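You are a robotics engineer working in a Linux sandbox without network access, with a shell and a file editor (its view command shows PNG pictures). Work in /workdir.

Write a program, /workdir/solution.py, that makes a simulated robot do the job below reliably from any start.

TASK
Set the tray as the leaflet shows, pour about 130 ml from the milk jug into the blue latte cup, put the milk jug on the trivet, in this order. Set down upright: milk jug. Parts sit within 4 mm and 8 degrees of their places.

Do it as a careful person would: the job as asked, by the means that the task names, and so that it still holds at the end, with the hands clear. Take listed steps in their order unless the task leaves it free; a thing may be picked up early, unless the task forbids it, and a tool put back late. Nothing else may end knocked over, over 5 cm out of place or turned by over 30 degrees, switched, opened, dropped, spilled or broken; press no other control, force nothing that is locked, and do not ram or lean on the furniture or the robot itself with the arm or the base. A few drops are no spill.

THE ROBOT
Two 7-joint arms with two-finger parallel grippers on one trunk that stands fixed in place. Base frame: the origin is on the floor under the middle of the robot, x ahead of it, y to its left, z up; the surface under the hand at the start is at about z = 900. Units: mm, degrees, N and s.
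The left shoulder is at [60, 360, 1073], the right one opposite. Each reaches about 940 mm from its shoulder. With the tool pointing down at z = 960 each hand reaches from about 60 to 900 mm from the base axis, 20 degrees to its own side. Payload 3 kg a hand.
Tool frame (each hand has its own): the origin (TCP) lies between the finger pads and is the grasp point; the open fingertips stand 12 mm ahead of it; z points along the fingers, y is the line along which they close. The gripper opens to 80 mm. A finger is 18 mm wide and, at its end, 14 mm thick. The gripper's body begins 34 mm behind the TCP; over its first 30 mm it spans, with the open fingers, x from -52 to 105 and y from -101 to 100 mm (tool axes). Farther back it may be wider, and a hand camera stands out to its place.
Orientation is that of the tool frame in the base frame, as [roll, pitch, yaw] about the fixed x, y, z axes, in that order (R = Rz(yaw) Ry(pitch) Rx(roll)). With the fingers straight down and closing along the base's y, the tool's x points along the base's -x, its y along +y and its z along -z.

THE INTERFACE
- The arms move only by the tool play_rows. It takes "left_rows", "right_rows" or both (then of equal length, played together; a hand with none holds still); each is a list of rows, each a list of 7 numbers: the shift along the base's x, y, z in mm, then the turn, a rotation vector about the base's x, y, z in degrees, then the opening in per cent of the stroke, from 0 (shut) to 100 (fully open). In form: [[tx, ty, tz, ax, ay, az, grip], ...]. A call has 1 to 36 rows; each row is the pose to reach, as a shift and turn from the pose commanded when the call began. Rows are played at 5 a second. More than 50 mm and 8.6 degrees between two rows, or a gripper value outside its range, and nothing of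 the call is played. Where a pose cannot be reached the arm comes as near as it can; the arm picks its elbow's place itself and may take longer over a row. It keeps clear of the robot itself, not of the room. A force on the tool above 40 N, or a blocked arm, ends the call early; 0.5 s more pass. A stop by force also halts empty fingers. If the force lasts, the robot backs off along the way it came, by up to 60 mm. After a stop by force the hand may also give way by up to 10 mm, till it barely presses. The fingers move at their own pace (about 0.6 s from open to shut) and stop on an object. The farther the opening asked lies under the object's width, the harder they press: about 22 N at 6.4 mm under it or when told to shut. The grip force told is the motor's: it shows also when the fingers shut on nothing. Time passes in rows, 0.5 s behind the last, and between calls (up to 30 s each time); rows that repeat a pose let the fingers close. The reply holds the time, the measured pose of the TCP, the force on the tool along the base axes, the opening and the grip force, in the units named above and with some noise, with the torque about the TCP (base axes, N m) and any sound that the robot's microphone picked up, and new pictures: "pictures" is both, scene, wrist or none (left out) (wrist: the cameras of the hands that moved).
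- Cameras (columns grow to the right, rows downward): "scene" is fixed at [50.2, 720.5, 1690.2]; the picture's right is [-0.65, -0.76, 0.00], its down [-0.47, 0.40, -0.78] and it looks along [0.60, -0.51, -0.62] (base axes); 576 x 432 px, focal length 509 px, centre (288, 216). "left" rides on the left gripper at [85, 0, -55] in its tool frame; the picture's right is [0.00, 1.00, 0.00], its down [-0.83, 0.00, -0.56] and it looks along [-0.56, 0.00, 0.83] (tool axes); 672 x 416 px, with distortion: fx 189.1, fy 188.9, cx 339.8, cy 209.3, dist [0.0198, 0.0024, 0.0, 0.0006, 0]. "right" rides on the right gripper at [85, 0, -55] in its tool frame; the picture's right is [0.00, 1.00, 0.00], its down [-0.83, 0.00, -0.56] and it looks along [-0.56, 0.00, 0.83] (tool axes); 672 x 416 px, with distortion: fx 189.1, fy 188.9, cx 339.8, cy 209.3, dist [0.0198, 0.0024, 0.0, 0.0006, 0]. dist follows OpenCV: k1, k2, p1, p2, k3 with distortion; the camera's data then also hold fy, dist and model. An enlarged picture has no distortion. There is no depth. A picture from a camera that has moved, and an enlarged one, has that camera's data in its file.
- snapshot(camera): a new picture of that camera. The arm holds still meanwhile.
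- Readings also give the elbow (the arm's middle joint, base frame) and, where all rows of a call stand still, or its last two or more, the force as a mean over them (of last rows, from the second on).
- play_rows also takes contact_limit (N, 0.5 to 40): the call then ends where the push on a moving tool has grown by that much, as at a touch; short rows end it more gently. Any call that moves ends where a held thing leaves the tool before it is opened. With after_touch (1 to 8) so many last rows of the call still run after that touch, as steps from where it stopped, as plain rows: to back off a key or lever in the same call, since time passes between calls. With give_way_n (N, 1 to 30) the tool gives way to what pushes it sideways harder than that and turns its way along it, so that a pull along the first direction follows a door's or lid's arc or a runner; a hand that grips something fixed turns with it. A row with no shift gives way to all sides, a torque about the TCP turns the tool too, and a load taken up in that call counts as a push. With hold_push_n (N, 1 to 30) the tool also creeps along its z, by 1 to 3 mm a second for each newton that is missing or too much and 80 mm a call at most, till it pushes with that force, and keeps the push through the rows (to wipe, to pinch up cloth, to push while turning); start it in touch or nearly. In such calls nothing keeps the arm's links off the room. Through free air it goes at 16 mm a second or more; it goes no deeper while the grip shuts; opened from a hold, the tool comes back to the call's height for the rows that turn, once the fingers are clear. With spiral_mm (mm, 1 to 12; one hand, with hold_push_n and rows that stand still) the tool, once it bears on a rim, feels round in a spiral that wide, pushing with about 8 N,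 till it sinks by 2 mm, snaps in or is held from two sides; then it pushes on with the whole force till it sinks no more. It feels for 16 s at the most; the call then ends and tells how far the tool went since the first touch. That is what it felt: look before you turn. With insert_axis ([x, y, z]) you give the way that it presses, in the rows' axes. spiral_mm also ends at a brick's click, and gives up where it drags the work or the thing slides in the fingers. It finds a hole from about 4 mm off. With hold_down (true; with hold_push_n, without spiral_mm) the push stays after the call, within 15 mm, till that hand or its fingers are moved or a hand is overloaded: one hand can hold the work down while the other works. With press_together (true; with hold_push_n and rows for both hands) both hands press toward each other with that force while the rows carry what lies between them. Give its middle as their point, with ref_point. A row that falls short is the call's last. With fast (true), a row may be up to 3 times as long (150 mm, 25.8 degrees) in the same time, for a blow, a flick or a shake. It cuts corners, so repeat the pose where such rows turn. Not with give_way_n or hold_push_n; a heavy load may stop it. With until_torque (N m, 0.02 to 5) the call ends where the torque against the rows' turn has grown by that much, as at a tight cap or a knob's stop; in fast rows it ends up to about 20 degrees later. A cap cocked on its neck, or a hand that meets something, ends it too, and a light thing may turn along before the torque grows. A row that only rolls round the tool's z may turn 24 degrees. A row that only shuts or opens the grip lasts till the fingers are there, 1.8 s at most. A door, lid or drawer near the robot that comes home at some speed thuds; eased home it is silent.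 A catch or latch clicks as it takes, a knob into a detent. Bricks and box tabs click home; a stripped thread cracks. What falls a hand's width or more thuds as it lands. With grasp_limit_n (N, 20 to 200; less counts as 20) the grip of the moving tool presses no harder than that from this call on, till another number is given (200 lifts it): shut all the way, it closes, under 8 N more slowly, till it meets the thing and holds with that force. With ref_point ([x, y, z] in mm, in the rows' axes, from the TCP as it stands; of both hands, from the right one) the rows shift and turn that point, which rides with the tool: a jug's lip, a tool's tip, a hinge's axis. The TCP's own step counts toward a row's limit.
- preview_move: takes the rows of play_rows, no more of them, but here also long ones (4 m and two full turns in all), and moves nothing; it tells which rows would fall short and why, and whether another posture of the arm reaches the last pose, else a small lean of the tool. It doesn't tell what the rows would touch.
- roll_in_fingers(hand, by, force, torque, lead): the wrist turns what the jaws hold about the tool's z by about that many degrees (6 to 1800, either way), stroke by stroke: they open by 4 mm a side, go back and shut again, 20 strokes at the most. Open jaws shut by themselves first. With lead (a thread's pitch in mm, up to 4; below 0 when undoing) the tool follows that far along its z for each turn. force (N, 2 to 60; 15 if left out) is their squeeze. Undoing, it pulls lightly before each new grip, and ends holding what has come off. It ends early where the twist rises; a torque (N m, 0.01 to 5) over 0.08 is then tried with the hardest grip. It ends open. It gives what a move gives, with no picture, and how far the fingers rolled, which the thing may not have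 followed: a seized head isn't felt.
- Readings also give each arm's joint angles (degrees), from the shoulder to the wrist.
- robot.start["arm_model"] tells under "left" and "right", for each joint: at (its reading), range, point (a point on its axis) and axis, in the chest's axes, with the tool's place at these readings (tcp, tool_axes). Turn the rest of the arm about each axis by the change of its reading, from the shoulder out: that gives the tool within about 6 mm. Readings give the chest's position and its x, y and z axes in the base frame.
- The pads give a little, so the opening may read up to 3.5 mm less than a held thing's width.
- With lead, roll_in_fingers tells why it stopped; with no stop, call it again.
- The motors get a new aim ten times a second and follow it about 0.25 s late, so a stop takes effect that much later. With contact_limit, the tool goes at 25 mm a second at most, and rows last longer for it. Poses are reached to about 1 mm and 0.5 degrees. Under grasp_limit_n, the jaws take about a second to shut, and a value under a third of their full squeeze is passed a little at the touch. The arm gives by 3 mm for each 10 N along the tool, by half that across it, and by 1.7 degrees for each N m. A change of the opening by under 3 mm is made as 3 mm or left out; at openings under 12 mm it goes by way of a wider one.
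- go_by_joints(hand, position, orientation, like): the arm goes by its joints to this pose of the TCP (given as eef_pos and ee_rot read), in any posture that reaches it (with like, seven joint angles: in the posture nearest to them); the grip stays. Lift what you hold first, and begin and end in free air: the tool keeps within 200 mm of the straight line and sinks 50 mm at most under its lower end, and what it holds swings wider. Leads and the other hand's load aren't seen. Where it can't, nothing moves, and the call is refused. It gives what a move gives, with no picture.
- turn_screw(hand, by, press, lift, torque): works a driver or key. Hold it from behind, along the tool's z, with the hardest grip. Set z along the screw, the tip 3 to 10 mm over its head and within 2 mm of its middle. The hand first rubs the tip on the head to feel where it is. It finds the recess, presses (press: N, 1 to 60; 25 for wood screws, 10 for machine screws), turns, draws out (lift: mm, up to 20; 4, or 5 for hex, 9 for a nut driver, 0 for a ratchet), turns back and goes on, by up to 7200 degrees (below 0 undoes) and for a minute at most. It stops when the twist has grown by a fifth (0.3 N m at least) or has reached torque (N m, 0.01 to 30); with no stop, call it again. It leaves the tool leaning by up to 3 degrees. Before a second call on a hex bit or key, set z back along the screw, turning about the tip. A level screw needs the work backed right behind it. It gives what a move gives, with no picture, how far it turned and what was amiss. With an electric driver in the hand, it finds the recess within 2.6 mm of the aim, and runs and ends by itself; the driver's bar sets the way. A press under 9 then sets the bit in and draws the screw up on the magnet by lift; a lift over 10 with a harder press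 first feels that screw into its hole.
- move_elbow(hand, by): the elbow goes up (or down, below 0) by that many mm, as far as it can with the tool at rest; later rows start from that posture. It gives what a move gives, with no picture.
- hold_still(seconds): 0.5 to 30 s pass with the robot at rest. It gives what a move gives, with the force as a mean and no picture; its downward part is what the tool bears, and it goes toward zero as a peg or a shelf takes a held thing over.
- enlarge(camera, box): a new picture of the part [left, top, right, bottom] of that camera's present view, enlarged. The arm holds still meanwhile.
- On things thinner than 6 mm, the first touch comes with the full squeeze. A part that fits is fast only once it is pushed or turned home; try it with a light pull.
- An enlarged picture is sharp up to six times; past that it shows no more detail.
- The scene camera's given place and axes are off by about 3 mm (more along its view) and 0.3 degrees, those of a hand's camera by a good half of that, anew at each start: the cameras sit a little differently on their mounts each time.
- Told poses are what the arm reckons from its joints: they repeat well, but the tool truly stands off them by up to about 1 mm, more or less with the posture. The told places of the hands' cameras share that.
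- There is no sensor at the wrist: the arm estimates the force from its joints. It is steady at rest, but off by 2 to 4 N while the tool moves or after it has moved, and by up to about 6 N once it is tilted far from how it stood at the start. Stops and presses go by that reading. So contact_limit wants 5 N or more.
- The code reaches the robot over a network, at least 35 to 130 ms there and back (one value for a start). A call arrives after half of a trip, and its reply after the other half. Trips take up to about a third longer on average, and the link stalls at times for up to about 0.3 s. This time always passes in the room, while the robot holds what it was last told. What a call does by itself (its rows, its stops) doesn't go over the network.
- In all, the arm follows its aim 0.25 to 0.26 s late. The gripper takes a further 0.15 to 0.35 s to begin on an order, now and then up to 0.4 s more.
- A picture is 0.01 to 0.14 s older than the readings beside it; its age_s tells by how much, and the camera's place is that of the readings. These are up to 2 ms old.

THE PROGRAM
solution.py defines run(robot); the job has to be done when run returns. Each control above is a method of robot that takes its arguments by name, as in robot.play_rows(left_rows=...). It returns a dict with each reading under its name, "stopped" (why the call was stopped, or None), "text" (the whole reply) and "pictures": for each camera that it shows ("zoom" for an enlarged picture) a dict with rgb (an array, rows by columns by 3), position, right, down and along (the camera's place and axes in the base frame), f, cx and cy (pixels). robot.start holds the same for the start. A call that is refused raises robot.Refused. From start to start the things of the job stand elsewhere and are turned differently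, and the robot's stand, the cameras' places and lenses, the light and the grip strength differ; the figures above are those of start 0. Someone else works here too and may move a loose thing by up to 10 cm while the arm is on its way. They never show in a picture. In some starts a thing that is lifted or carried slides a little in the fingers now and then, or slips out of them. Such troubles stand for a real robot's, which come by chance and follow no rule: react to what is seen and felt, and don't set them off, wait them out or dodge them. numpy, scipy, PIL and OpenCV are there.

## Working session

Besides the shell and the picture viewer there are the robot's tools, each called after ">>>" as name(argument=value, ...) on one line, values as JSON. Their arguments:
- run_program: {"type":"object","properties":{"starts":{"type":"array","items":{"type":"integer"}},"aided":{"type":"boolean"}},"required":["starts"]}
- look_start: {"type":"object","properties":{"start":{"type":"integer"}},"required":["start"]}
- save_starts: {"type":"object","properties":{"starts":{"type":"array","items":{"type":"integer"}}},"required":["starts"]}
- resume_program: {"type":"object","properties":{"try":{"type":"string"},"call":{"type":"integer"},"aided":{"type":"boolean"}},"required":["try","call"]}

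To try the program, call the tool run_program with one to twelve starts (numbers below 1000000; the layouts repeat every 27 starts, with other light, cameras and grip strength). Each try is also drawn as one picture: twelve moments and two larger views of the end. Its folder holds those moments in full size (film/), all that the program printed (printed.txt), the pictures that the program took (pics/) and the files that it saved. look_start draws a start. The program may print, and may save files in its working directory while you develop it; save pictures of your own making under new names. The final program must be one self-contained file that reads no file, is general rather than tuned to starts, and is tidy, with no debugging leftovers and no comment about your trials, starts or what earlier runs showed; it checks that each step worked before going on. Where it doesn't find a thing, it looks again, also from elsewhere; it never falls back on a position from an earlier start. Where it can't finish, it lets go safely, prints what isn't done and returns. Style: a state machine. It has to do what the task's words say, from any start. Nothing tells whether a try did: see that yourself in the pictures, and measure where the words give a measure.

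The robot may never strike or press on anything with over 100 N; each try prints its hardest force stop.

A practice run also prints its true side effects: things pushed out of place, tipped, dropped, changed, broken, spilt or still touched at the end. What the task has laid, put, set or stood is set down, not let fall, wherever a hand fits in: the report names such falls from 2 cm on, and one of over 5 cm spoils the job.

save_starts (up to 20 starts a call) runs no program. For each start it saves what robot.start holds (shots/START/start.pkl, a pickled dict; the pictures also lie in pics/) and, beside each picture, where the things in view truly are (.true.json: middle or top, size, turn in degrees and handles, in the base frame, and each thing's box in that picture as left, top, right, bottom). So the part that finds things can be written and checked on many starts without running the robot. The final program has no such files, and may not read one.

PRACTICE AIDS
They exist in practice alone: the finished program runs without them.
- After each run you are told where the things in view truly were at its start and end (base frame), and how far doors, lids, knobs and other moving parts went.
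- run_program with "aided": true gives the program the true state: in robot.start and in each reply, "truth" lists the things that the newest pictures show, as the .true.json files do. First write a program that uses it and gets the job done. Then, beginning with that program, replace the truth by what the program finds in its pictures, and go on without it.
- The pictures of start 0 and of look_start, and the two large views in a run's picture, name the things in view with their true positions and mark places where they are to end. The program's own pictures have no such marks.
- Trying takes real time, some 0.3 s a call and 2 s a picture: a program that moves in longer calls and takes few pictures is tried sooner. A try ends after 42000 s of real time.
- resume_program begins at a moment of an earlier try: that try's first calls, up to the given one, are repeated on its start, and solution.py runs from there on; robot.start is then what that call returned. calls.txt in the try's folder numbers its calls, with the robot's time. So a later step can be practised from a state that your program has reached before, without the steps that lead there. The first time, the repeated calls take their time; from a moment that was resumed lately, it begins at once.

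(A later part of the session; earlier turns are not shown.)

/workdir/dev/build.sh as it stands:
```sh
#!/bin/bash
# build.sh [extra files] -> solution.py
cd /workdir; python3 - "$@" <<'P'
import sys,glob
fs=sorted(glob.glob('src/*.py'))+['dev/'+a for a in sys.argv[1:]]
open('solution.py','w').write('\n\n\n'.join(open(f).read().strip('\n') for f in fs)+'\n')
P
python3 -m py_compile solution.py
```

>>> run_program(starts=[1039,1041,1042,1044,1045,1046,1048,1049,1050,1051])

```text
start 1039: the program ran to its end; ended at 637 s after 439 calls; force stops 0; side effects: none; picture: runs/051_start1039/film.png
truly, at the start (base frame, mm): serving board middle [545.0, 198.0, 908.0], turned -88.0 degrees; latte saucer middle [713.0, -155.0, 917.0], turned -100.0 degrees; blue latte cup middle [726.0, 284.0, 932.0], turned 110.0 degrees; biscuit dish middle [689.0, -309.0, 918.0], turned -127.0 degrees; sugar dish middle [576.0, -231.0, 919.0], turned 12.0 degrees; almond biscuit middle [584.0, -294.0, 920.0], turned -172.0 degrees; sugar lump middle [544.0, -103.0, 918.0], turned -116.0 degrees; latte spoon middle [498.0, -105.0, 923.0], turned -90.0 degrees; milk jug middle [715.0, 136.0, 955.0], turned -118.0 degrees; trivet middle [845.0, -76.0, 904.0], turned -176.0 degrees; dose dial middle [843.0, 281.0, 1176.0], turned to 60.0 degrees (shut 0.0, open 60.0); power button middle [852.0, 324.0, 1192.0], slid to -0.0 (shut 0.0, open 2.0); grind button middle [846.0, 324.0, 1168.0], slid to -0.0 (shut 0.0, open 2.0); program button middle [849.0, 236.0, 1180.0], slid to -0.0 (shut 0.0, open 2.0); one-cup button middle [849.0, 205.0, 1180.0], slid to -0.0 (shut 0.0, open 2.0); two-cup button middle [849.0, 174.0, 1180.0], slid to -0.0 (shut 0.0, open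 2.0)
truly, at the end (base frame, mm): serving board middle [546.0, 198.0, 908.0], turned -88.0 degrees; latte saucer middle [545.0, 276.0, 921.0], turned -59.0 degrees; blue latte cup middle [544.0, 293.0, 951.0], turned 93.0 degrees; biscuit dish middle [582.0, 151.0, 922.0], turned -57.0 degrees; sugar dish middle [583.0, 77.0, 920.0], turned 21.0 degrees; almond biscuit middle [581.0, 151.0, 929.0], turned -79.0 degrees; sugar lump middle [582.0, 78.0, 927.0], turned -88.0 degrees; latte spoon middle [498.0, 117.0, 915.0], turned -91.0 degrees; milk jug middle [842.0, -29.0, 963.0], turned 152.0 degrees; trivet middle [853.0, -35.0, 904.0], turned -176.0 degrees; dose dial middle [843.0, 281.0, 1176.0], turned to 60.0 degrees (shut 0.0, open 60.0); power button middle [852.0, 324.0, 1192.0], slid to -0.0 (shut 0.0, open 2.0); grind button middle [846.0, 324.0, 1168.0], slid to -0.0 (shut 0.0, open 2.0); program button middle [849.0, 236.0, 1180.0], slid to -0.0 (shut 0.0, open 2.0); one-cup button middle [849.0, 205.0, 1180.0], slid to -0.0 (shut 0.0, open 2.0); two-cup button middle [849.0, 174.0, 1180.0], slid to -0.0 (shut 0.0, open 2.0)
truly, parts that move: dose dial turns from 0 (shut) to 60 (open) degrees: 60 at the start, 60 to 60 on the way, 60 at the end; power button slides from 0 (shut) to 2 (open) mm: -0 at the start, -0 to -0 on the way, -0 at the end; grind button slides from 0 (shut) to 2 (open) mm: -0 at the start, -0 to -0 on the way, -0 at the end; program button slides from 0 (shut) to 2 (open) mm: -0 at the start, -0 to -0 on the way, -0 at the end; one-cup button slides from 0 (shut) to 2 (open) mm: -0 at the start, -0 to -0 on the way, -0 at the end; two-cup button slides from 0 (shut) to 2 (open) mm: -0 at the start, -0 to -0 on the way,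 -0 at the end; steam wand turns from 0 (shut) to 45 (open) degrees: -0 at the start, -0 to -0 on the way, -0 at the end; steam dial turns from 0 (shut) to 60 (open) degrees: 0 at the start, 0 to 0 on the way, 0 at the end
milk jug: only 122 ml are in the cup
Done, with 126 ml of milk.

start 1041: the program ran to its end; ended at 555 s after 389 calls; force stops 0; side effects: none; picture: runs/051_start1041/film.png
truly, at the start (base frame, mm): serving board middle [555.0, 60.0, 908.0], turned -90.0 degrees; latte saucer middle [612.0, -214.0, 920.0], turned -93.0 degrees; blue latte cup middle [726.0, 134.0, 932.0], turned 110.0 degrees; biscuit dish middle [681.0, -457.0, 917.0], turned -125.0 degrees; sugar dish middle [526.0, -356.0, 919.0], turned 117.0 degrees; almond biscuit middle [474.0, -430.0, 920.0], turned 128.0 degrees; sugar lump middle [655.0, -324.0, 918.0], turned -43.0 degrees; latte spoon middle [491.0, -239.0, 923.0], turned -93.0 degrees; milk jug middle [715.0, -14.0, 955.0], turned -118.0 degrees; trivet middle [856.0, -192.0, 904.0], turned -84.0 degrees; crockery board middle [570.0, -284.0, 909.0], turned -93.0 degrees; power button middle [852.0, 174.0, 1192.0], slid to -0.0 (shut 0.0, open 2.0); dose dial middle [843.0, 131.0, 1176.0], turned to 60.0 degrees (shut 0.0, open 60.0); grind button middle [846.0, 174.0, 1168.0], slid to -0.0 (shut 0.0, open 2.0); program button middle [849.0, 86.0, 1180.0], slid to -0.0 (shut 0.0, open 2.0); one-cup button middle [849.0, 55.0, 1180.0], slid to -0.0 (shut 0.0, open 2.0)
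truly, at the end (base frame, mm): serving board middle [555.0, 60.0, 908.0], turned -90.0 degrees; latte saucer middle [555.0, 138.0, 921.0], turned -67.0 degrees; blue latte cup middle [555.0, 155.0, 951.0], turned 89.0 degrees; biscuit dish middle [588.0, 12.0, 922.0], turned -39.0 degrees; sugar dish middle [589.0, -62.0, 920.0], turned 153.0 degrees; almond biscuit middle [589.0, 14.0, 929.0], turned 168.0 degrees; sugar lump middle [587.0, -63.0, 927.0], turned 0.0 degrees; latte spoon middle [506.0, -21.0, 915.0], turned -89.0 degrees; milk jug middle [846.0, -185.0, 963.0], turned 150.0 degrees; trivet middle [856.0, -192.0, 904.0], turned -84.0 degrees; crockery board middle [570.0, -284.0, 909.0], turned -93.0 degrees; power button middle [852.0, 174.0, 1192.0], slid to -0.0 (shut 0.0, open 2.0); dose dial middle [843.0, 131.0, 1176.0], turned to 60.0 degrees (shut 0.0, open 60.0); grind button middle [846.0, 174.0, 1168.0], slid to -0.0 (shut 0.0, open 2.0); program button middle [849.0, 86.0, 1180.0], slid to -0.0 (shut 0.0, open 2.0); one-cup button middle [849.0, 55.0, 1180.0], slid to -0.0 (shut 0.0, open 2.0)
truly, parts that move: power button slides from 0 (shut) to 2 (open) mm: -0 at the start, -0 to -0 on the way, -0 at the end; dose dial turns from 0 (shut) to 60 (open) degrees: 60 at the start, 60 to 60 on the way, 60 at the end; grind button slides from 0 (shut) to 2 (open) mm: -0 at the start, -0 to -0 on the way, -0 at the end; program button slides from 0 (shut) to 2 (open) mm: -0 at the start, -0 to -0 on the way, -0 at the end; one-cup button slides from 0 (shut) to 2 (open) mm: -0 at the start, -0 to -0 on the way, -0 at the end; two-cup button slides from 0 (shut) to 2 (open) mm: -0 at the start, -0 to -0 on the way, -0 at the end; steam wand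 turns from 0 (shut) to 45 (open) degrees: -0 at the start, -0 to -0 on the way, -0 at the end; steam dial turns from 0 (shut) to 60 (open) degrees: 0 at the start, 0 to 0 on the way, 0 at the end
Done, with 134 ml of milk.

start 1042: the program ran to its end; ended at 655 s after 435 calls; force stops 0; side effects: none; picture: runs/051_start1042/film.png
truly, at the start (base frame, mm): serving board middle [655.0, 260.0, 908.0], turned -90.0 degrees; latte saucer middle [710.0, -9.0, 920.0], turned -92.0 degrees; blue latte cup middle [825.0, 343.0, 932.0], turned 108.0 degrees; biscuit dish middle [795.0, -156.0, 918.0], turned -142.0 degrees; sugar dish middle [578.0, -184.0, 919.0], turned 169.0 degrees; almond biscuit middle [659.0, -182.0, 920.0], turned 36.0 degrees; sugar lump middle [725.0, -112.0, 918.0], turned 163.0 degrees; latte spoon middle [589.0, -36.0, 923.0], turned -92.0 degrees; milk jug middle [814.0, 181.0, 955.0], turned -113.0 degrees; trivet middle [911.0, -15.0, 904.0], turned -153.0 degrees; crockery board middle [669.0, -80.0, 909.0], turned -92.0 degrees
truly, at the end (base frame, mm): serving board middle [655.0, 260.0, 908.0], turned -90.0 degrees; latte saucer middle [655.0, 339.0, 921.0], turned -36.0 degrees; blue latte cup middle [655.0, 356.0, 951.0], turned 92.0 degrees; biscuit dish middle [689.0, 213.0, 922.0], turned -122.0 degrees; sugar dish middle [689.0, 137.0, 920.0], turned -180.0 degrees; almond biscuit middle [689.0, 212.0, 929.0], turned 74.0 degrees; sugar lump middle [691.0, 137.0, 927.0], turned -180.0 degrees; latte spoon middle [601.0, 179.0, 915.0], turned -87.0 degrees; milk jug middle [871.0, 31.0, 963.0], turned 150.0 degrees; trivet middle [882.0, 25.0, 904.0], turned -148.0 degrees; crockery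 board middle [669.0, -80.0, 909.0], turned -92.0 degrees
truly, parts that move: grind button slides from 0 (shut) to 2 (open) mm: -0 at the start, -0 to -0 on the way, -0 at the end; steam wand turns from 0 (shut) to 45 (open) degrees: -0 at the start, -0 to -0 on the way, -0 at the end; top coffee cabinet drawer slides from 0 (shut) to 475 (open) mm: 0 at the start, 0 to 0 on the way, 0 at the end; second coffee cabinet drawer slides from 0 (shut) to 475 (open) mm: 0 at the start, 0 to 0 on the way, 0 at the end; steam dial turns from 0 (shut) to 60 (open) degrees: 0 at the start, 0 to 0 on the way, 0 at the end; steam wand joint turns from 0 (shut) to 50 (open) degrees: -0 at the start, -0 to -0 on the way, -0 at the end; two-cup button slides from 0 (shut) to 2 (open) mm: -0 at the start, -0 to -0 on the way, -0 at the end; one-cup button slides from 0 (shut) to 2 (open) mm: -0 at the start, -0 to -0 on the way, -0 at the end
Done, with 134 ml of milk.

start 1044: the program ran to its end; ended at 674 s after 463 calls; force stops 0; side effects: none; picture: runs/051_start1044/film.png
truly, at the start (base frame, mm): serving board middle [539.0, 232.0, 908.0], turned -88.0 degrees; latte saucer middle [633.0, -65.0, 920.0], turned 4.0 degrees; blue latte cup middle [726.0, 284.0, 932.0], turned 110.0 degrees; biscuit dish middle [647.0, -210.0, 921.0], turned -91.0 degrees; sugar dish middle [458.0, -225.0, 919.0], turned 7.0 degrees; almond biscuit middle [655.0, -288.0, 920.0], turned 51.0 degrees; sugar lump middle [607.0, -323.0, 908.0], turned 15.0 degrees; latte spoon middle [495.0, -109.0, 923.0], turned -91.0 degrees; milk jug middle [714.0, 125.0, 955.0], turned -112.0 degrees; trivet middle [857.0, -71.0, 904.0], turned 69.0 degrees; dose dial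 middle [843.0, 281.0, 1176.0], turned to 60.0 degrees (shut 0.0, open 60.0); program button middle [849.0, 236.0, 1180.0], slid to -0.0 (shut 0.0, open 2.0); power button middle [852.0, 324.0, 1192.0], slid to -0.0 (shut 0.0, open 2.0); grind button middle [846.0, 324.0, 1168.0], slid to -0.0 (shut 0.0, open 2.0); one-cup button middle [849.0, 205.0, 1180.0], slid to -0.0 (shut 0.0, open 2.0); two-cup button middle [849.0, 174.0, 1180.0], slid to -0.0 (shut 0.0, open 2.0)
truly, at the end (base frame, mm): serving board middle [539.0, 232.0, 908.0], turned -88.0 degrees; latte saucer middle [537.0, 311.0, 921.0], turned 34.0 degrees; blue latte cup middle [536.0, 328.0, 951.0], turned 94.0 degrees; biscuit dish middle [575.0, 184.0, 922.0], turned -31.0 degrees; sugar dish middle [578.0, 111.0, 920.0], turned 78.0 degrees; almond biscuit middle [577.0, 184.0, 929.0], turned 142.0 degrees; sugar lump middle [576.0, 111.0, 927.0], turned 1.0 degrees; latte spoon middle [491.0, 152.0, 915.0], turned -86.0 degrees; milk jug middle [848.0, -22.0, 963.0], turned 152.0 degrees; trivet middle [859.0, -27.0, 904.0], turned 70.0 degrees; dose dial middle [843.0, 281.0, 1176.0], turned to 60.0 degrees (shut 0.0, open 60.0); program button middle [849.0, 236.0, 1180.0], slid to -0.0 (shut 0.0, open 2.0); power button middle [852.0, 324.0, 1192.0], slid to -0.0 (shut 0.0, open 2.0); grind button middle [846.0, 324.0, 1168.0], slid to -0.0 (shut 0.0, open 2.0); one-cup button middle [849.0, 205.0, 1180.0], slid to -0.0 (shut 0.0, open 2.0); two-cup button middle [849.0, 174.0, 1180.0], slid to -0.0 (shut 0.0, open 2.0)
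truly, parts that move: dose dial turns from 0 (shut) to 60 (open) degrees: 60 at the start, 60 to 60 on the way, 60 at the end; program button slides from 0 (shut) to 2 (open) mm: -0 at the start, -0 to -0 on the way, -0 at the end; power button slides from 0 (shut) to 2 (open) mm: -0 at the start, -0 to -0 on the way, -0 at the end; grind button slides from 0 (shut) to 2 (open) mm: -0 at the start, -0 to -0 on the way, -0 at the end; one-cup button slides from 0 (shut) to 2 (open) mm: -0 at the start, -0 to -0 on the way, -0 at the end; two-cup button slides from 0 (shut) to 2 (open) mm: -0 at the start, -0 to -0 on the way, -0 at the end; steam wand turns from 0 (shut) to 45 (open) degrees: -0 at the start, -0 to -0 on the way, -0 at the end; steam dial turns from 0 (shut) to 60 (open) degrees: 0 at the start, 0 to 0 on the way, 0 at the end
latte saucer: the saucer sags in the fingers
latte saucer: the right arm was stopped: stopped in row 2 (right hand): the held thing left the tool; the commanded pose is now the measured one
milk jug: only 121 ml are in the cup
Done, with 128 ml of milk.

start 1045: the program ran to its end; ended at 779 s after 558 calls; force stops 0; side effects: none; picture: runs/051_start1045/film.png
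truly, at the start (base frame, mm): serving board middle [495.0, 112.0, 908.0], turned -87.0 degrees; latte saucer middle [568.0, -173.0, 920.0], turned -90.0 degrees; blue latte cup middle [676.0, 184.0, 932.0], turned 110.0 degrees; biscuit dish middle [502.0, -398.0, 921.0], turned 100.0 degrees; sugar dish middle [450.0, -318.0, 919.0], turned 1.0 degrees; almond biscuit middle [616.0, -362.0, 920.0], turned -176.0 degrees; sugar lump middle [603.0, -413.0, 912.0], turned -146.0 degrees; latte spoon middle [448.0, -205.0, 923.0], turned -90.0 degrees; milk jug middle [665.0, 36.0, 955.0], turned -118.0 degrees; trivet middle [759.0, -155.0, 904.0], turned -36.0 degrees; power button middle [802.0, 224.0, 1192.0], slid to -0.0 (shut 0.0, open 2.0); grind button middle [796.0, 224.0, 1168.0], slid to -0.0 (shut 0.0, open 2.0); dose dial middle [793.0, 181.0, 1176.0], turned to 60.0 degrees (shut 0.0, open 60.0); program button middle [799.0, 136.0, 1180.0], slid to -0.0 (shut 0.0, open 2.0); one-cup button middle [799.0, 105.0, 1180.0], slid to -0.0 (shut 0.0, open 2.0); two-cup button middle [799.0, 74.0, 1180.0], slid to -0.0 (shut 0.0, open 2.0)
truly, at the end (base frame, mm): serving board middle [495.0, 113.0, 908.0], turned -87.0 degrees; latte saucer middle [491.0, 192.0, 921.0], turned -3.0 degrees; blue latte cup middle [491.0, 209.0, 951.0], turned 92.0 degrees; biscuit dish middle [531.0, 66.0, 922.0], turned 164.0 degrees; sugar dish middle [536.0, -8.0, 920.0], turned 51.0 degrees; almond biscuit middle [533.0, 68.0, 929.0], turned -86.0 degrees; sugar lump middle [534.0, -8.0, 927.0], turned 93.0 degrees; latte spoon middle [448.0, 31.0, 915.0], turned -87.0 degrees; milk jug middle [740.0, -106.0, 963.0], turned 153.0 degrees; trivet middle [752.0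, -111.0, 904.0], turned -37.0 degrees; power button middle [802.0, 224.0, 1192.0], slid to -0.0 (shut 0.0, open 2.0); grind button middle [796.0, 224.0, 1168.0], slid to -0.0 (shut 0.0, open 2.0); dose dial middle [793.0, 181.0, 1176.0], turned to 60.0 degrees (shut 0.0, open 60.0); program button middle [799.0, 136.0, 1180.0], slid to -0.0 (shut 0.0, open 2.0); one-cup button middle [799.0, 105.0, 1180.0], slid to -0.0 (shut 0.0, open 2.0); two-cup button middle [799.0, 74.0, 1180.0], slid to -0.0 (shut 0.0, open 2.0)
truly, parts that move: power button slides from 0 (shut) to 2 (open) mm: -0 at the start, -0 to -0 on the way, -0 at the end; grind button slides from 0 (shut) to 2 (open) mm: -0 at the start, -0 to -0 on the way, -0 at the end; dose dial turns from 0 (shut) to 60 (open) degrees: 60 at the start, 60 to 60 on the way, 60 at the end; program button slides from 0 (shut) to 2 (open) mm: -0 at the start, -0 to -0 on the way, -0 at the end; one-cup button slides from 0 (shut) to 2 (open) mm: -0 at the start, -0 to -0 on the way, -0 at the end; two-cup button slides from 0 (shut) to 2 (open) mm: -0 at the start, -0 to -0 on the way, -0 at the end; steam dial turns from 0 (shut) to 60 (open) degrees: 0 at the start, 0 to 0 on the way, 0 at the end; steam wand turns from 0 (shut) to 45 (open) degrees: -0 at the start, -0 to -0 on the way, -0 at the end
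latte saucer: the left arm was stopped: stopped in row 5 (left hand): the held thing left the tool; the commanded pose is now the measured one
latte saucer: the left arm was stopped: stopped in row 4 (left hand): the held thing left the tool; the commanded pose is now the measured one
latte saucer: the left arm was stopped: stopped in row 8 (left hand): the held thing left the tool; the commanded pose is now the measured one
latte saucer: the right arm was stopped: stopped in row 6 (right hand): the held thing left the tool; the commanded pose is now the measured one
latte saucer: the left arm was stopped: stopped in row 7 (left hand): the held thing left the tool; the commanded pose is now the measured one
sugar lump: the sugar lump is not where it was
sugar lump: the sugar lump is not where it was
sugar lump: the sugar lump is not where it was
Done, with 130 ml of milk.

start 1046: the program ran to its end; ended at 692 s after 455 calls; force stops 0; side effects: none; picture: runs/051_start1046/film.png
truly, at the start (base frame, mm): serving board middle [600.0, 172.0, 908.0], turned -91.0 degrees; latte saucer middle [681.0, -119.0, 920.0], turned -88.0 degrees; blue latte cup middle [776.0, 234.0, 932.0], turned 110.0 degrees; biscuit dish middle [609.0, -334.0, 921.0], turned 85.0 degrees; sugar dish middle [754.0, -236.0, 919.0], turned -22.0 degrees; almond biscuit middle [695.0, -357.0, 915.0], turned 131.0 degrees; sugar lump middle [563.0, -263.0, 918.0], turned -70.0 degrees; latte spoon middle [563.0, -156.0, 923.0], turned -88.0 degrees; milk jug middle [765.0, 86.0, 955.0], turned -118.0 degrees; trivet middle [897.0, -123.0, 904.0], turned -156.0 degrees; crockery board middle [646.0, -193.0, 909.0], turned -88.0 degrees
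truly, at the end (base frame, mm): serving board middle [600.0, 172.0, 908.0], turned -91.0 degrees; latte saucer middle [601.0, 252.0, 921.0], turned -58.0 degrees; blue latte cup middle [602.0, 268.0, 951.0], turned 91.0 degrees; biscuit dish middle [634.0, 124.0, 922.0], turned 80.0 degrees; sugar dish middle [633.0, 50.0, 920.0], turned -8.0 degrees; almond biscuit middle [632.0, 124.0, 929.0], turned -170.0 degrees; sugar lump middle [633.0, 50.0, 927.0], turned 0.0 degrees; latte spoon middle [547.0, 93.0, 915.0], turned -90.0 degrees; milk jug middle [894.0, -68.0, 963.0], turned 150.0 degrees; trivet middle [904.0, -73.0, 904.0], turned -142.0 degrees; crockery board middle [646.0, -193.0, 909.0], turned -88.0 degrees
truly, parts that move: power button slides from 0 (shut) to 2 (open) mm: -0 at the start, -0 to -0 on the way, -0 at the end; grind button slides from 0 (shut) to 2 (open) mm: -0 at the start, -0 to -0 on the way, -0 at the end; dose dial turns from 0 (shut) to 60 (open) degrees: 60 at the start, 60 to 60 on the way, 60 at the end; program button slides from 0 (shut) to 2 (open) mm: -0 at the start, -0 to -0 on the way, -0 at the end; one-cup button slides from 0 (shut) to 2 (open) mm: -0 at the start, -0 to -0 on the way, -0 at the end; two-cup button slides from 0 (shut) to 2 (open) mm: -0 at the start, -0 to -0 on the way, -0 at the end; steam wand turns from 0 (shut) to 45 (open) degrees: -0 at the start, -0 to -0 on the way, -0 at the end; steam dial turns from 0 (shut) to 60 (open) degrees: 0 at the start, 0 to 0 on the way, 0 at the end
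sugar lump: the sugar lump is not where it was
latte spoon: the latte spoon doesn't sit right
Done, with 127 ml of milk.

start 1048: the program ran to its end; ended at 612 s after 417 calls; force stops 0; side effects: none; picture: runs/051_start1048/film.png
truly, at the start (base frame, mm): serving board middle [505.0, 160.0, 908.0], turned -90.0 degrees; latte saucer middle [592.0, -91.0, 920.0], turned 93.0 degrees; blue latte cup middle [676.0, 234.0, 932.0], turned 110.0 degrees; biscuit dish middle [429.0, -259.0, 921.0], turned 5.0 degrees; sugar dish middle [572.0, -251.0, 919.0], turned 105.0 degrees; almond biscuit middle [516.0, -315.0, 920.0], turned 3.0 degrees; sugar lump middle [539.0, -198.0, 918.0], turned -32.0 degrees; latte spoon middle [443.0, -154.0, 923.0], turned -90.0 degrees; milk jug middle [665.0, 87.0, 955.0], turned -118.0 degrees; trivet middle [765.0, -124.0, 904.0], turned -41.0 degrees; dose dial middle [793.0, 231.0, 1176.0], turned to 60.0 degrees (shut 0.0, open 60.0); program button middle [799.0, 186.0, 1180.0], slid to -0.0 (shut 0.0, open 2.0); one-cup button middle [799.0, 155.0, 1180.0], slid to -0.0 (shut 0.0, open 2.0); grind button middle [796.0, 274.0, 1168.0], slid to -0.0 (shut 0.0, open 2.0); power button middle [802.0, 274.0, 1192.0], slid to -0.0 (shut 0.0, open 2.0); two-cup button middle [799.0, 124.0, 1180.0], slid to -0.0 (shut 0.0, open 2.0)
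truly, at the end (base frame, mm): serving board middle [505.0, 160.0, 908.0], turned -90.0 degrees; latte saucer middle [505.0, 237.0, 921.0], turned 74.0 degrees; blue latte cup middle [505.0, 255.0, 951.0], turned 90.0 degrees; biscuit dish middle [540.0, 112.0, 922.0], turned 77.0 degrees; sugar dish middle [540.0, 37.0, 920.0], turned 128.0 degrees; almond biscuit middle [540.0, 112.0, 929.0], turned -8.0 degrees; sugar lump middle [538.0, 38.0, 927.0], turned 0.0 degrees; latte spoon middle [453.0, 82.0, 915.0], turned -88.0 degrees; milk jug middle [754.0, -75.0, 963.0], turned 150.0 degrees; trivet middle [763.0, -82.0, 904.0], turned -41.0 degrees; dose dial middle [793.0, 231.0, 1176.0], turned to 60.0 degrees (shut 0.0, open 60.0); program button middle [799.0, 186.0, 1180.0], slid to -0.0 (shut 0.0, open 2.0); one-cup button middle [799.0, 155.0, 1180.0], slid to -0.0 (shut 0.0, open 2.0); grind button middle [796.0, 274.0, 1168.0], slid to -0.0 (shut 0.0, open 2.0); power button middle [802.0, 274.0, 1192.0], slid to -0.0 (shut 0.0, open 2.0); two-cup button middle [799.0, 124.0, 1180.0], slid to -0.0 (shut 0.0, open 2.0)
truly, parts that move: dose dial turns from 0 (shut) to 60 (open) degrees: 60 at the start, 60 to 60 on the way, 60 at the end; program button slides from 0 (shut) to 2 (open) mm: -0 at the start, -0 to -0 on the way, -0 at the end; one-cup button slides from 0 (shut) to 2 (open) mm: -0 at the start, -0 to -0 on the way, -0 at the end; grind button slides from 0 (shut) to 2 (open) mm: -0 at the start, -0 to -0 on the way, -0 at the end; power button slides from 0 (shut) to 2 (open) mm: -0 at the start, -0 to -0 on the way, -0 at the end; two-cup button slides from 0 (shut) to 2 (open) mm: -0 at the start, -0 to -0 on the way, -0 at the end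; steam wand turns from 0 (shut) to 45 (open) degrees: -0 at the start, -0 to -0 on the way, -0 at the end; steam dial turns from 0 (shut) to 60 (open) degrees: 0 at the start, 0 to 0 on the way, 0 at the end
latte saucer: the latte saucer is not where it was
Done, with 134 ml of milk.

start 1049: the program ran to its end; ended at 652 s after 440 calls; force stops 0; side effects: none; picture: runs/051_start1049/film.png
truly, at the start (base frame, mm): serving board middle [605.0, 210.0, 908.0], turned -90.0 degrees; latte saucer middle [681.0, -100.0, 920.0], turned -67.0 degrees; blue latte cup middle [776.0, 284.0, 932.0], turned 110.0 degrees; biscuit dish middle [720.0, -226.0, 921.0], turned -79.0 degrees; sugar dish middle [655.0, -242.0, 919.0], turned 96.0 degrees; almond biscuit middle [716.0, -299.0, 920.0], turned 156.0 degrees; sugar lump middle [755.0, -271.0, 918.0], turned -65.0 degrees; latte spoon middle [550.0, -159.0, 923.0], turned -79.0 degrees; milk jug middle [765.0, 137.0, 955.0], turned -118.0 degrees; trivet middle [889.0, -49.0, 904.0], turned 122.0 degrees; dose dial middle [893.0, 281.0, 1176.0], turned to 60.0 degrees (shut 0.0, open 60.0); grind button middle [896.0, 324.0, 1168.0], slid to -0.0 (shut 0.0, open 2.0); program button middle [899.0, 236.0, 1180.0], slid to -0.0 (shut 0.0, open 2.0); power button middle [902.0, 324.0, 1192.0], slid to -0.0 (shut 0.0, open 2.0); one-cup button middle [899.0, 205.0, 1180.0], slid to -0.0 (shut 0.0, open 2.0); two-cup button middle [899.0, 174.0, 1180.0], slid to -0.0 (shut 0.0, open 2.0)
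truly, at the end (base frame, mm): serving board middle [605.0, 210.0, 908.0], turned -90.0 degrees; latte saucer middle [605.0, 288.0, 921.0], turned -25.0 degrees; blue latte cup middle [605.0, 306.0, 951.0], turned 92.0 degrees; biscuit dish middle [639.0, 162.0, 922.0], turned -16.0 degrees; sugar dish middle [639.0, 88.0, 920.0], turned 126.0 degrees; almond biscuit middle [640.0, 161.0, 929.0], turned -123.0 degrees; sugar lump middle [638.0, 88.0, 927.0], turned -179.0 degrees; latte spoon middle [552.0, 131.0, 915.0], turned -89.0 degrees; milk jug middle [882.0, 2.0, 963.0], turned 150.0 degrees; trivet middle [891.0, -5.0, 904.0], turned 120.0 degrees; dose dial middle [893.0, 281.0, 1176.0], turned to 60.0 degrees (shut 0.0, open 60.0); grind button middle [896.0, 324.0, 1168.0], slid to -0.0 (shut 0.0, open 2.0); program button middle [899.0, 236.0, 1180.0], slid to -0.0 (shut 0.0, open 2.0); power button middle [902.0, 324.0, 1192.0], slid to -0.0 (shut 0.0, open 2.0); one-cup button middle [899.0, 205.0, 1180.0], slid to -0.0 (shut 0.0, open 2.0); two-cup button middle [899.0, 174.0, 1180.0], slid to -0.0 (shut 0.0, open 2.0)
truly, parts that move: dose dial turns from 0 (shut) to 60 (open) degrees: 60 at the start, 60 to 60 on the way, 60 at the end; grind button slides from 0 (shut) to 2 (open) mm: -0 at the start, -0 to -0 on the way, -0 at the end; program button slides from 0 (shut) to 2 (open) mm: -0 at the start, -0 to -0 on the way, -0 at the end; power button slides from 0 (shut) to 2 (open) mm: -0 at the start, -0 to -0 on the way, -0 at the end; one-cup button slides from 0 (shut) to 2 (open) mm: -0 at the start, -0 to -0 on the way, -0 at the end; two-cup button slides from 0 (shut) to 2 (open) mm: -0 at the start, -0 to -0 on the way, -0 at the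 end; steam wand turns from 0 (shut) to 45 (open) degrees: -0 at the start, -0 to -0 on the way, -0 at the end; steam dial turns from 0 (shut) to 60 (open) degrees: 0 at the start, 0 to 0 on the way, 0 at the end
biscuit dish: the biscuit dish is not where it was
Done, with 130 ml of milk.

start 1050: the program ran to its end; ended at 593 s after 433 calls; force stops 0; side effects: none; picture: runs/051_start1050/film.png
truly, at the start (base frame, mm): serving board middle [497.0, 107.0, 908.0], turned -90.0 degrees; latte saucer middle [608.0, -166.0, 920.0], turned -105.0 degrees; blue latte cup middle [672.0, 183.0, 932.0], turned 104.0 degrees; biscuit dish middle [493.0, -397.0, 921.0], turned 89.0 degrees; sugar dish middle [518.0, -301.0, 919.0], turned -90.0 degrees; almond biscuit middle [645.0, -377.0, 920.0], turned 124.0 degrees; sugar lump middle [427.0, -312.0, 918.0], turned -17.0 degrees; latte spoon middle [448.0, -205.0, 923.0], turned -90.0 degrees; milk jug middle [665.0, 36.0, 955.0], turned -118.0 degrees; trivet middle [752.0, -122.0, 904.0], turned -95.0 degrees; dose dial middle [793.0, 181.0, 1176.0], turned to 60.0 degrees (shut 0.0, open 60.0); program button middle [799.0, 136.0, 1180.0], slid to -0.0 (shut 0.0, open 2.0); one-cup button middle [799.0, 105.0, 1180.0], slid to -0.0 (shut 0.0, open 2.0); power button middle [802.0, 224.0, 1192.0], slid to -0.0 (shut 0.0, open 2.0); grind button middle [796.0, 224.0, 1168.0], slid to -0.0 (shut 0.0, open 2.0); two-cup button middle [799.0, 74.0, 1180.0], slid to -0.0 (shut 0.0, open 2.0)
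truly, at the end (base frame, mm): serving board middle [497.0, 107.0, 908.0], turned -90.0 degrees; latte saucer middle [497.0, 185.0, 921.0], turned -99.0 degrees; blue latte cup middle [497.0, 202.0, 951.0], turned 90.0 degrees; biscuit dish middle [531.0, 59.0, 922.0], turned 179.0 degrees; sugar dish middle [531.0, -15.0, 920.0], turned -57.0 degrees; almond biscuit middle [531.0, 60.0, 929.0], turned -171.0 degrees; sugar lump middle [529.0, -14.0, 927.0], turned 0.0 degrees; latte spoon middle [443.0, 29.0, 915.0], turned -87.0 degrees; milk jug middle [741.0, -115.0, 963.0], turned 150.0 degrees; trivet middle [752.0, -122.0, 904.0], turned -95.0 degrees; dose dial middle [793.0, 181.0, 1176.0], turned to 60.0 degrees (shut 0.0, open 60.0); program button middle [799.0, 136.0, 1180.0], slid to -0.0 (shut 0.0, open 2.0); one-cup button middle [799.0, 105.0, 1180.0], slid to -0.0 (shut 0.0, open 2.0); power button middle [802.0, 224.0, 1192.0], slid to -0.0 (shut 0.0, open 2.0); grind button middle [796.0, 224.0, 1168.0], slid to -0.0 (shut 0.0, open 2.0); two-cup button middle [799.0, 74.0, 1180.0], slid to -0.0 (shut 0.0, open 2.0)
truly, parts that move: dose dial turns from 0 (shut) to 60 (open) degrees: 60 at the start, 60 to 60 on the way, 60 at the end; program button slides from 0 (shut) to 2 (open) mm: -0 at the start, -0 to -0 on the way, -0 at the end; one-cup button slides from 0 (shut) to 2 (open) mm: -0 at the start, -0 to -0 on the way, -0 at the end; power button slides from 0 (shut) to 2 (open) mm: -0 at the start, -0 to -0 on the way, -0 at the end; grind button slides from 0 (shut) to 2 (open) mm: -0 at the start, -0 to -0 on the way, -0 at the end; two-cup button slides from 0 (shut) to 2 (open) mm: -0 at the start, -0 to -0 on the way, -0 at the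 end; steam wand turns from 0 (shut) to 45 (open) degrees: -0 at the start, -0 to -0 on the way, -0 at the end; steam dial turns from 0 (shut) to 60 (open) degrees: 0 at the start, 0 to 0 on the way, 0 at the end
milk jug: only 121 ml are in the cup
Done, with 128 ml of milk.

start 1051: the program ran to its end; ended at 692 s after 475 calls; force stops 0; side effects: none; picture: runs/051_start1051/film.png
truly, at the start (base frame, mm): serving board middle [555.0, 210.0, 908.0], turned -90.0 degrees; latte saucer middle [635.0, -87.0, 920.0], turned 157.0 degrees; blue latte cup middle [726.0, 284.0, 932.0], turned 110.0 degrees; biscuit dish middle [704.0, -228.0, 919.0], turned -83.0 degrees; sugar dish middle [515.0, -214.0, 919.0], turned 166.0 degrees; almond biscuit middle [660.0, -304.0, 920.0], turned 162.0 degrees; sugar lump middle [507.0, -322.0, 908.0], turned 180.0 degrees; latte spoon middle [499.0, -109.0, 923.0], turned -92.0 degrees; milk jug middle [715.0, 136.0, 955.0], turned -118.0 degrees; trivet middle [851.0, -70.0, 904.0], turned 112.0 degrees; dose dial middle [843.0, 281.0, 1176.0], turned to 60.0 degrees (shut 0.0, open 60.0); power button middle [852.0, 324.0, 1192.0], slid to -0.0 (shut 0.0, open 2.0); grind button middle [846.0, 324.0, 1168.0], slid to -0.0 (shut 0.0, open 2.0); program button middle [849.0, 236.0, 1180.0], slid to -0.0 (shut 0.0, open 2.0); one-cup button middle [849.0, 205.0, 1180.0], slid to -0.0 (shut 0.0, open 2.0); two-cup button middle [849.0, 174.0, 1180.0], slid to -0.0 (shut 0.0, open 2.0)
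truly, at the end (base frame, mm): serving board middle [555.0, 210.0, 908.0], turned -90.0 degrees; latte saucer middle [555.0, 289.0, 921.0], turned 118.0 degrees; blue latte cup middle [555.0, 304.0, 951.0], turned 92.0 degrees; biscuit dish middle [589.0, 163.0, 922.0], turned -67.0 degrees; sugar dish middle [589.0, 88.0, 920.0], turned -160.0 degrees; almond biscuit middle [587.0, 163.0, 929.0], turned 164.0 degrees; sugar lump middle [587.0, 88.0, 927.0], turned 90.0 degrees; latte spoon middle [502.0, 131.0, 915.0], turned -89.0 degrees; milk jug middle [845.0, -19.0, 963.0], turned 150.0 degrees; trivet middle [854.0, -25.0, 904.0], turned 112.0 degrees; dose dial middle [843.0, 281.0, 1176.0], turned to 60.0 degrees (shut 0.0, open 60.0); power button middle [852.0, 324.0, 1192.0], slid to -0.0 (shut 0.0, open 2.0); grind button middle [846.0, 324.0, 1168.0], slid to -0.0 (shut 0.0, open 2.0); program button middle [849.0, 236.0, 1180.0], slid to -0.0 (shut 0.0, open 2.0); one-cup button middle [849.0, 205.0, 1180.0], slid to -0.0 (shut 0.0, open 2.0); two-cup button middle [849.0, 174.0, 1180.0], slid to -0.0 (shut 0.0, open 2.0)
truly, parts that move: dose dial turns from 0 (shut) to 60 (open) degrees: 60 at the start, 60 to 60 on the way, 60 at the end; power button slides from 0 (shut) to 2 (open) mm: -0 at the start, -0 to -0 on the way, -0 at the end; grind button slides from 0 (shut) to 2 (open) mm: -0 at the start, -0 to -0 on the way, -0 at the end; program button slides from 0 (shut) to 2 (open) mm: -0 at the start, -0 to -0 on the way, -0 at the end; one-cup button slides from 0 (shut) to 2 (open) mm: -0 at the start, -0 to -0 on the way, -0 at the end; two-cup button slides from 0 (shut) to 2 (open) mm: -0 at the start, -0 to -0 on the way, -0 at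 the end; steam wand turns from 0 (shut) to 45 (open) degrees: -0 at the start, -0 to -0 on the way, -0 at the end; steam dial turns from 0 (shut) to 60 (open) degrees: 0 at the start, 0 to 0 on the way, 0 at the end
sugar lump: the sugar lump is not where it was
sugar lump: the sugar lump is not where it was
sugar lump: the sugar lump is not where it was
sugar lump: the sugar lump is not where it was
sugar lump: the sugar lump is not where it was
Done, with 129 ml of milk.
```

```bash
cd /workdir && cat > tmp/e51.py <<'E'
RUN='051'
END={
1039:[(546,198,-88),(545,276),(544,293,93),(582,151),(583,77),(581,151),(582,78,-88),(498,117,-91),(842,-29,152),(853,-35),(845,-76)],
1041:[(555,60,-90),(555,138),(555,155,89),(588,12),(589,-62),(589,14),(587,-63,0),(506,-21,-89),(846,-185,150),(856,-192),(856,-192)],
1042:[(655,260,-90),(655,339),(655,356,92),(689,213),(689,137),(689,212),(691,137,-180),(601,179,-87),(871,31,150),(882,25),(911,-15)],
1044:[(539,232,-88),(537,311),(536,328,94),(575,184),(578,111),(577,184),(576,111,1),(491,152,-86),(848,-22,152),(859,-27),(857,-71)],
1045:[(495,113,-87),(491,192),(491,209,92),(531,66),(536,-8),(533,68),(534,-8,93),(448,31,-87),(740,-106,153),(752,-111),(759,-155)],
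1046:[(600,172,-91),(601,252),(602,268,91),(634,124),(633,50),(632,124),(633,50,0),(547,93,-90),(894,-68,150),(904,-73),(897,-123)],
1048:[(505,160,-90),(505,237),(505,255,90),(540,112),(540,37),(540,112),(538,38,0),(453,82,-88),(754,-75,150),(763,-82),(765,-124)],
1049:[(605,210,-90),(605,288),(605,306,92),(639,162),(639,88),(640,161),(638,88,-179),(552,131,-89),(882,2,150),(891,-5),(889,-49)],
1050:[(497,107,-90),(497,185),(497,202,90),(531,59),(531,-15),(531,60),(529,-14,0),(443,29,-87),(741,-115,150),(752,-122),(752,-122)],
1051:[(555,210,-90),(555,289),(555,304,92),(589,163),(589,88),(587,163),(587,88,90),(502,131,-89),(845,-19,150),(854,-25),(851,-70)],
}
E
python3 dev/vf.py tmp/e51.py; ls runs/051_start1046; sed -n 1,3p runs/051_start1046/calls.txt | cut -c1-300
```

```text
1039 saucer 1.7 cup 1.7/1 green 0.4 blue 1.3 biscuit 0.7 lump 2.4/0 (seen 1) spoon 1.4/-3 jug 1.2 trivet moved 42 levels [21.7 21.7 21.3] [46.3 46.3 45.3] ml 130
1041 saucer 0.0 cup 0.6/-1 green 1.0 blue 0.0 biscuit 2.0 lump 2.2/0 (seen 0) spoon 3.2/1 jug 1.4 trivet moved 0 levels [22.1 22.2 21.8] [47.4 47.4 46.4] ml 135
1042 saucer 1.0 cup 0.8/2 green 1.0 blue 1.0 biscuit 0.0 lump 2.2/0 (seen 1) spoon 2.2/3 jug 1.3 trivet moved 49 levels [21.5 21.8 21.9] [47.3 47.3 46.4] ml 136
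1044 saucer 1.3 cup 1.1/2 green 1.3 blue 0.8 biscuit 2.6 lump 1.3/-1 (seen 0) spoon 2.1/2 jug 1.1 trivet moved 44 levels [21.6 21.7 21.8] [46.6 46.6 45.7] ml 132
1045 saucer 1.1 cup 0.9/-1 green 1.0 blue 1.2 biscuit 1.9 lump 1.6/0 (seen 1) spoon 1.0/0 jug 1.9 trivet moved 45 levels [21.9 21.1 21.8] [46.7 46.7 45.5] ml 132
1046 saucer 2.0 cup 1.1/2 green 1.0 blue 1.3 biscuit 1.3 lump 1.3/1 (seen 3) spoon 0.4/1 jug 0.7 trivet moved 50 levels [22.  21.8 21.8] [46.  46.1 45.3] ml 128
1048 saucer 1.0 cup 0.5/0 green 1.0 blue 1.4 biscuit 1.0 lump 1.0/0 (seen 1) spoon 2.0/2 jug 1.6 trivet moved 42 levels [21.6 21.5 21.5] [46.8 47.2 46.6] ml 134
1049 saucer 0.0 cup 0.8/2 green 0.0 blue 0.0 biscuit 1.4 lump 1.0/1 (seen 2) spoon 1.4/1 jug 1.6 trivet moved 44 levels [21.5 21.8 21.9] [46.7 46.8 45.9] ml 133
1050 saucer 0.0 cup 0.5/0 green 0.0 blue 0.0 biscuit 1.0 lump 2.2/0 (seen 2) spoon 2.8/3 jug 1.8 trivet moved 0 levels [21.8 21.5 21.8] [45.7 46.3 45.5] ml 127
1051 saucer 1.0 cup 1.6/2 green 1.0 blue 0.0 biscuit 2.2 lump 2.0/0 (seen 2) spoon 1.4/1 jug 0.9 trivet moved 45 levels [21.5 21.7 21.6] [46.7 46.6 45.8] ml 133
calls.txt
film
film.png
pics
printed.txt
solution.py
1 1.4 s play_rows
2 3.3 s play_rows
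3 3.4 s enlarge
```

View /workdir/runs/051_start1046/film.png

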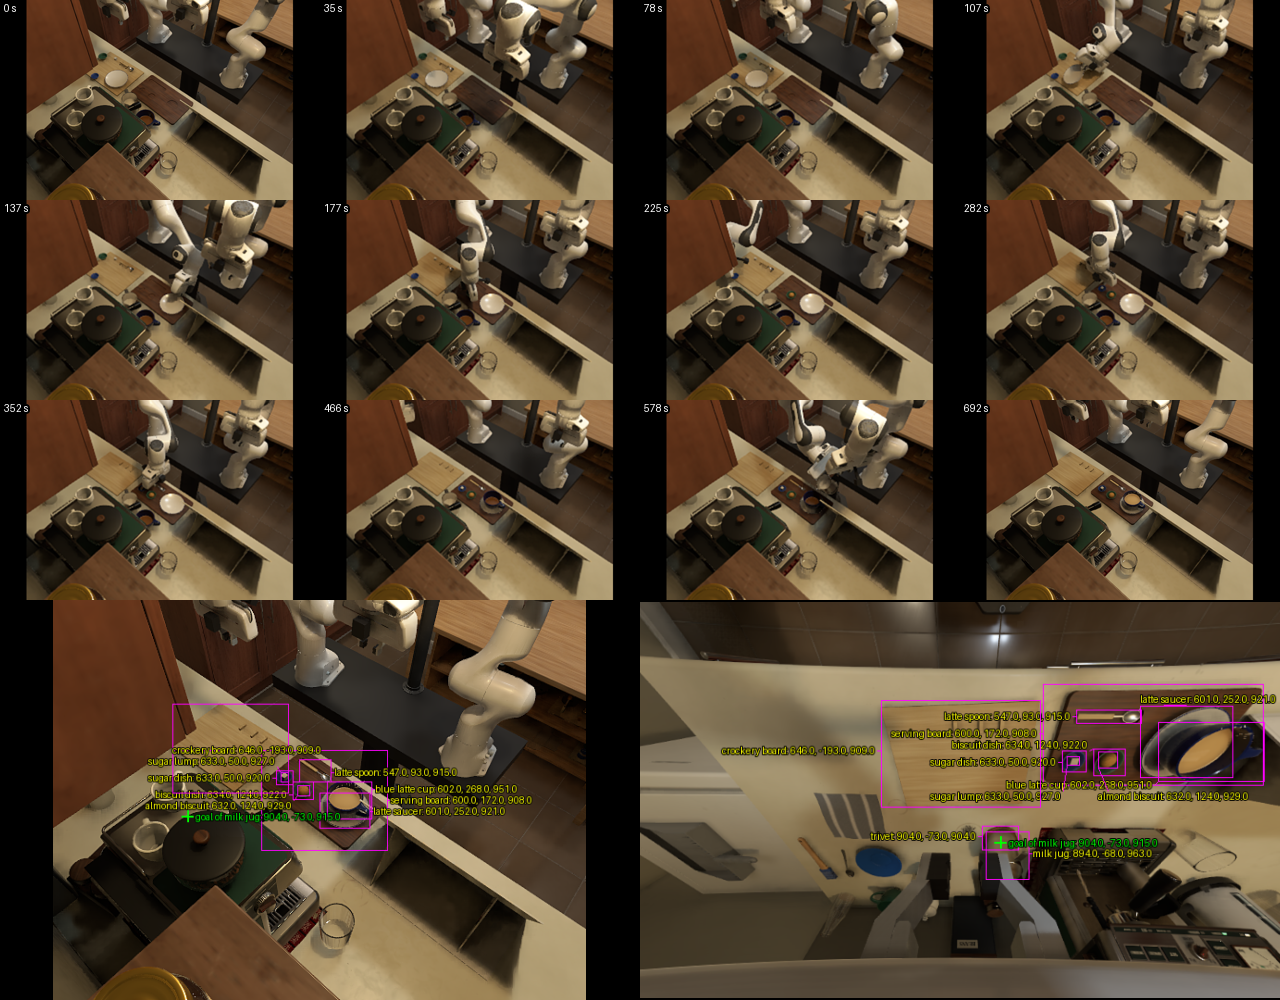

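```bash
cd /workdir && cp solution.py tmp/solution_051.py && bash dev/build.sh y0.py
```

```text
(no output)
```

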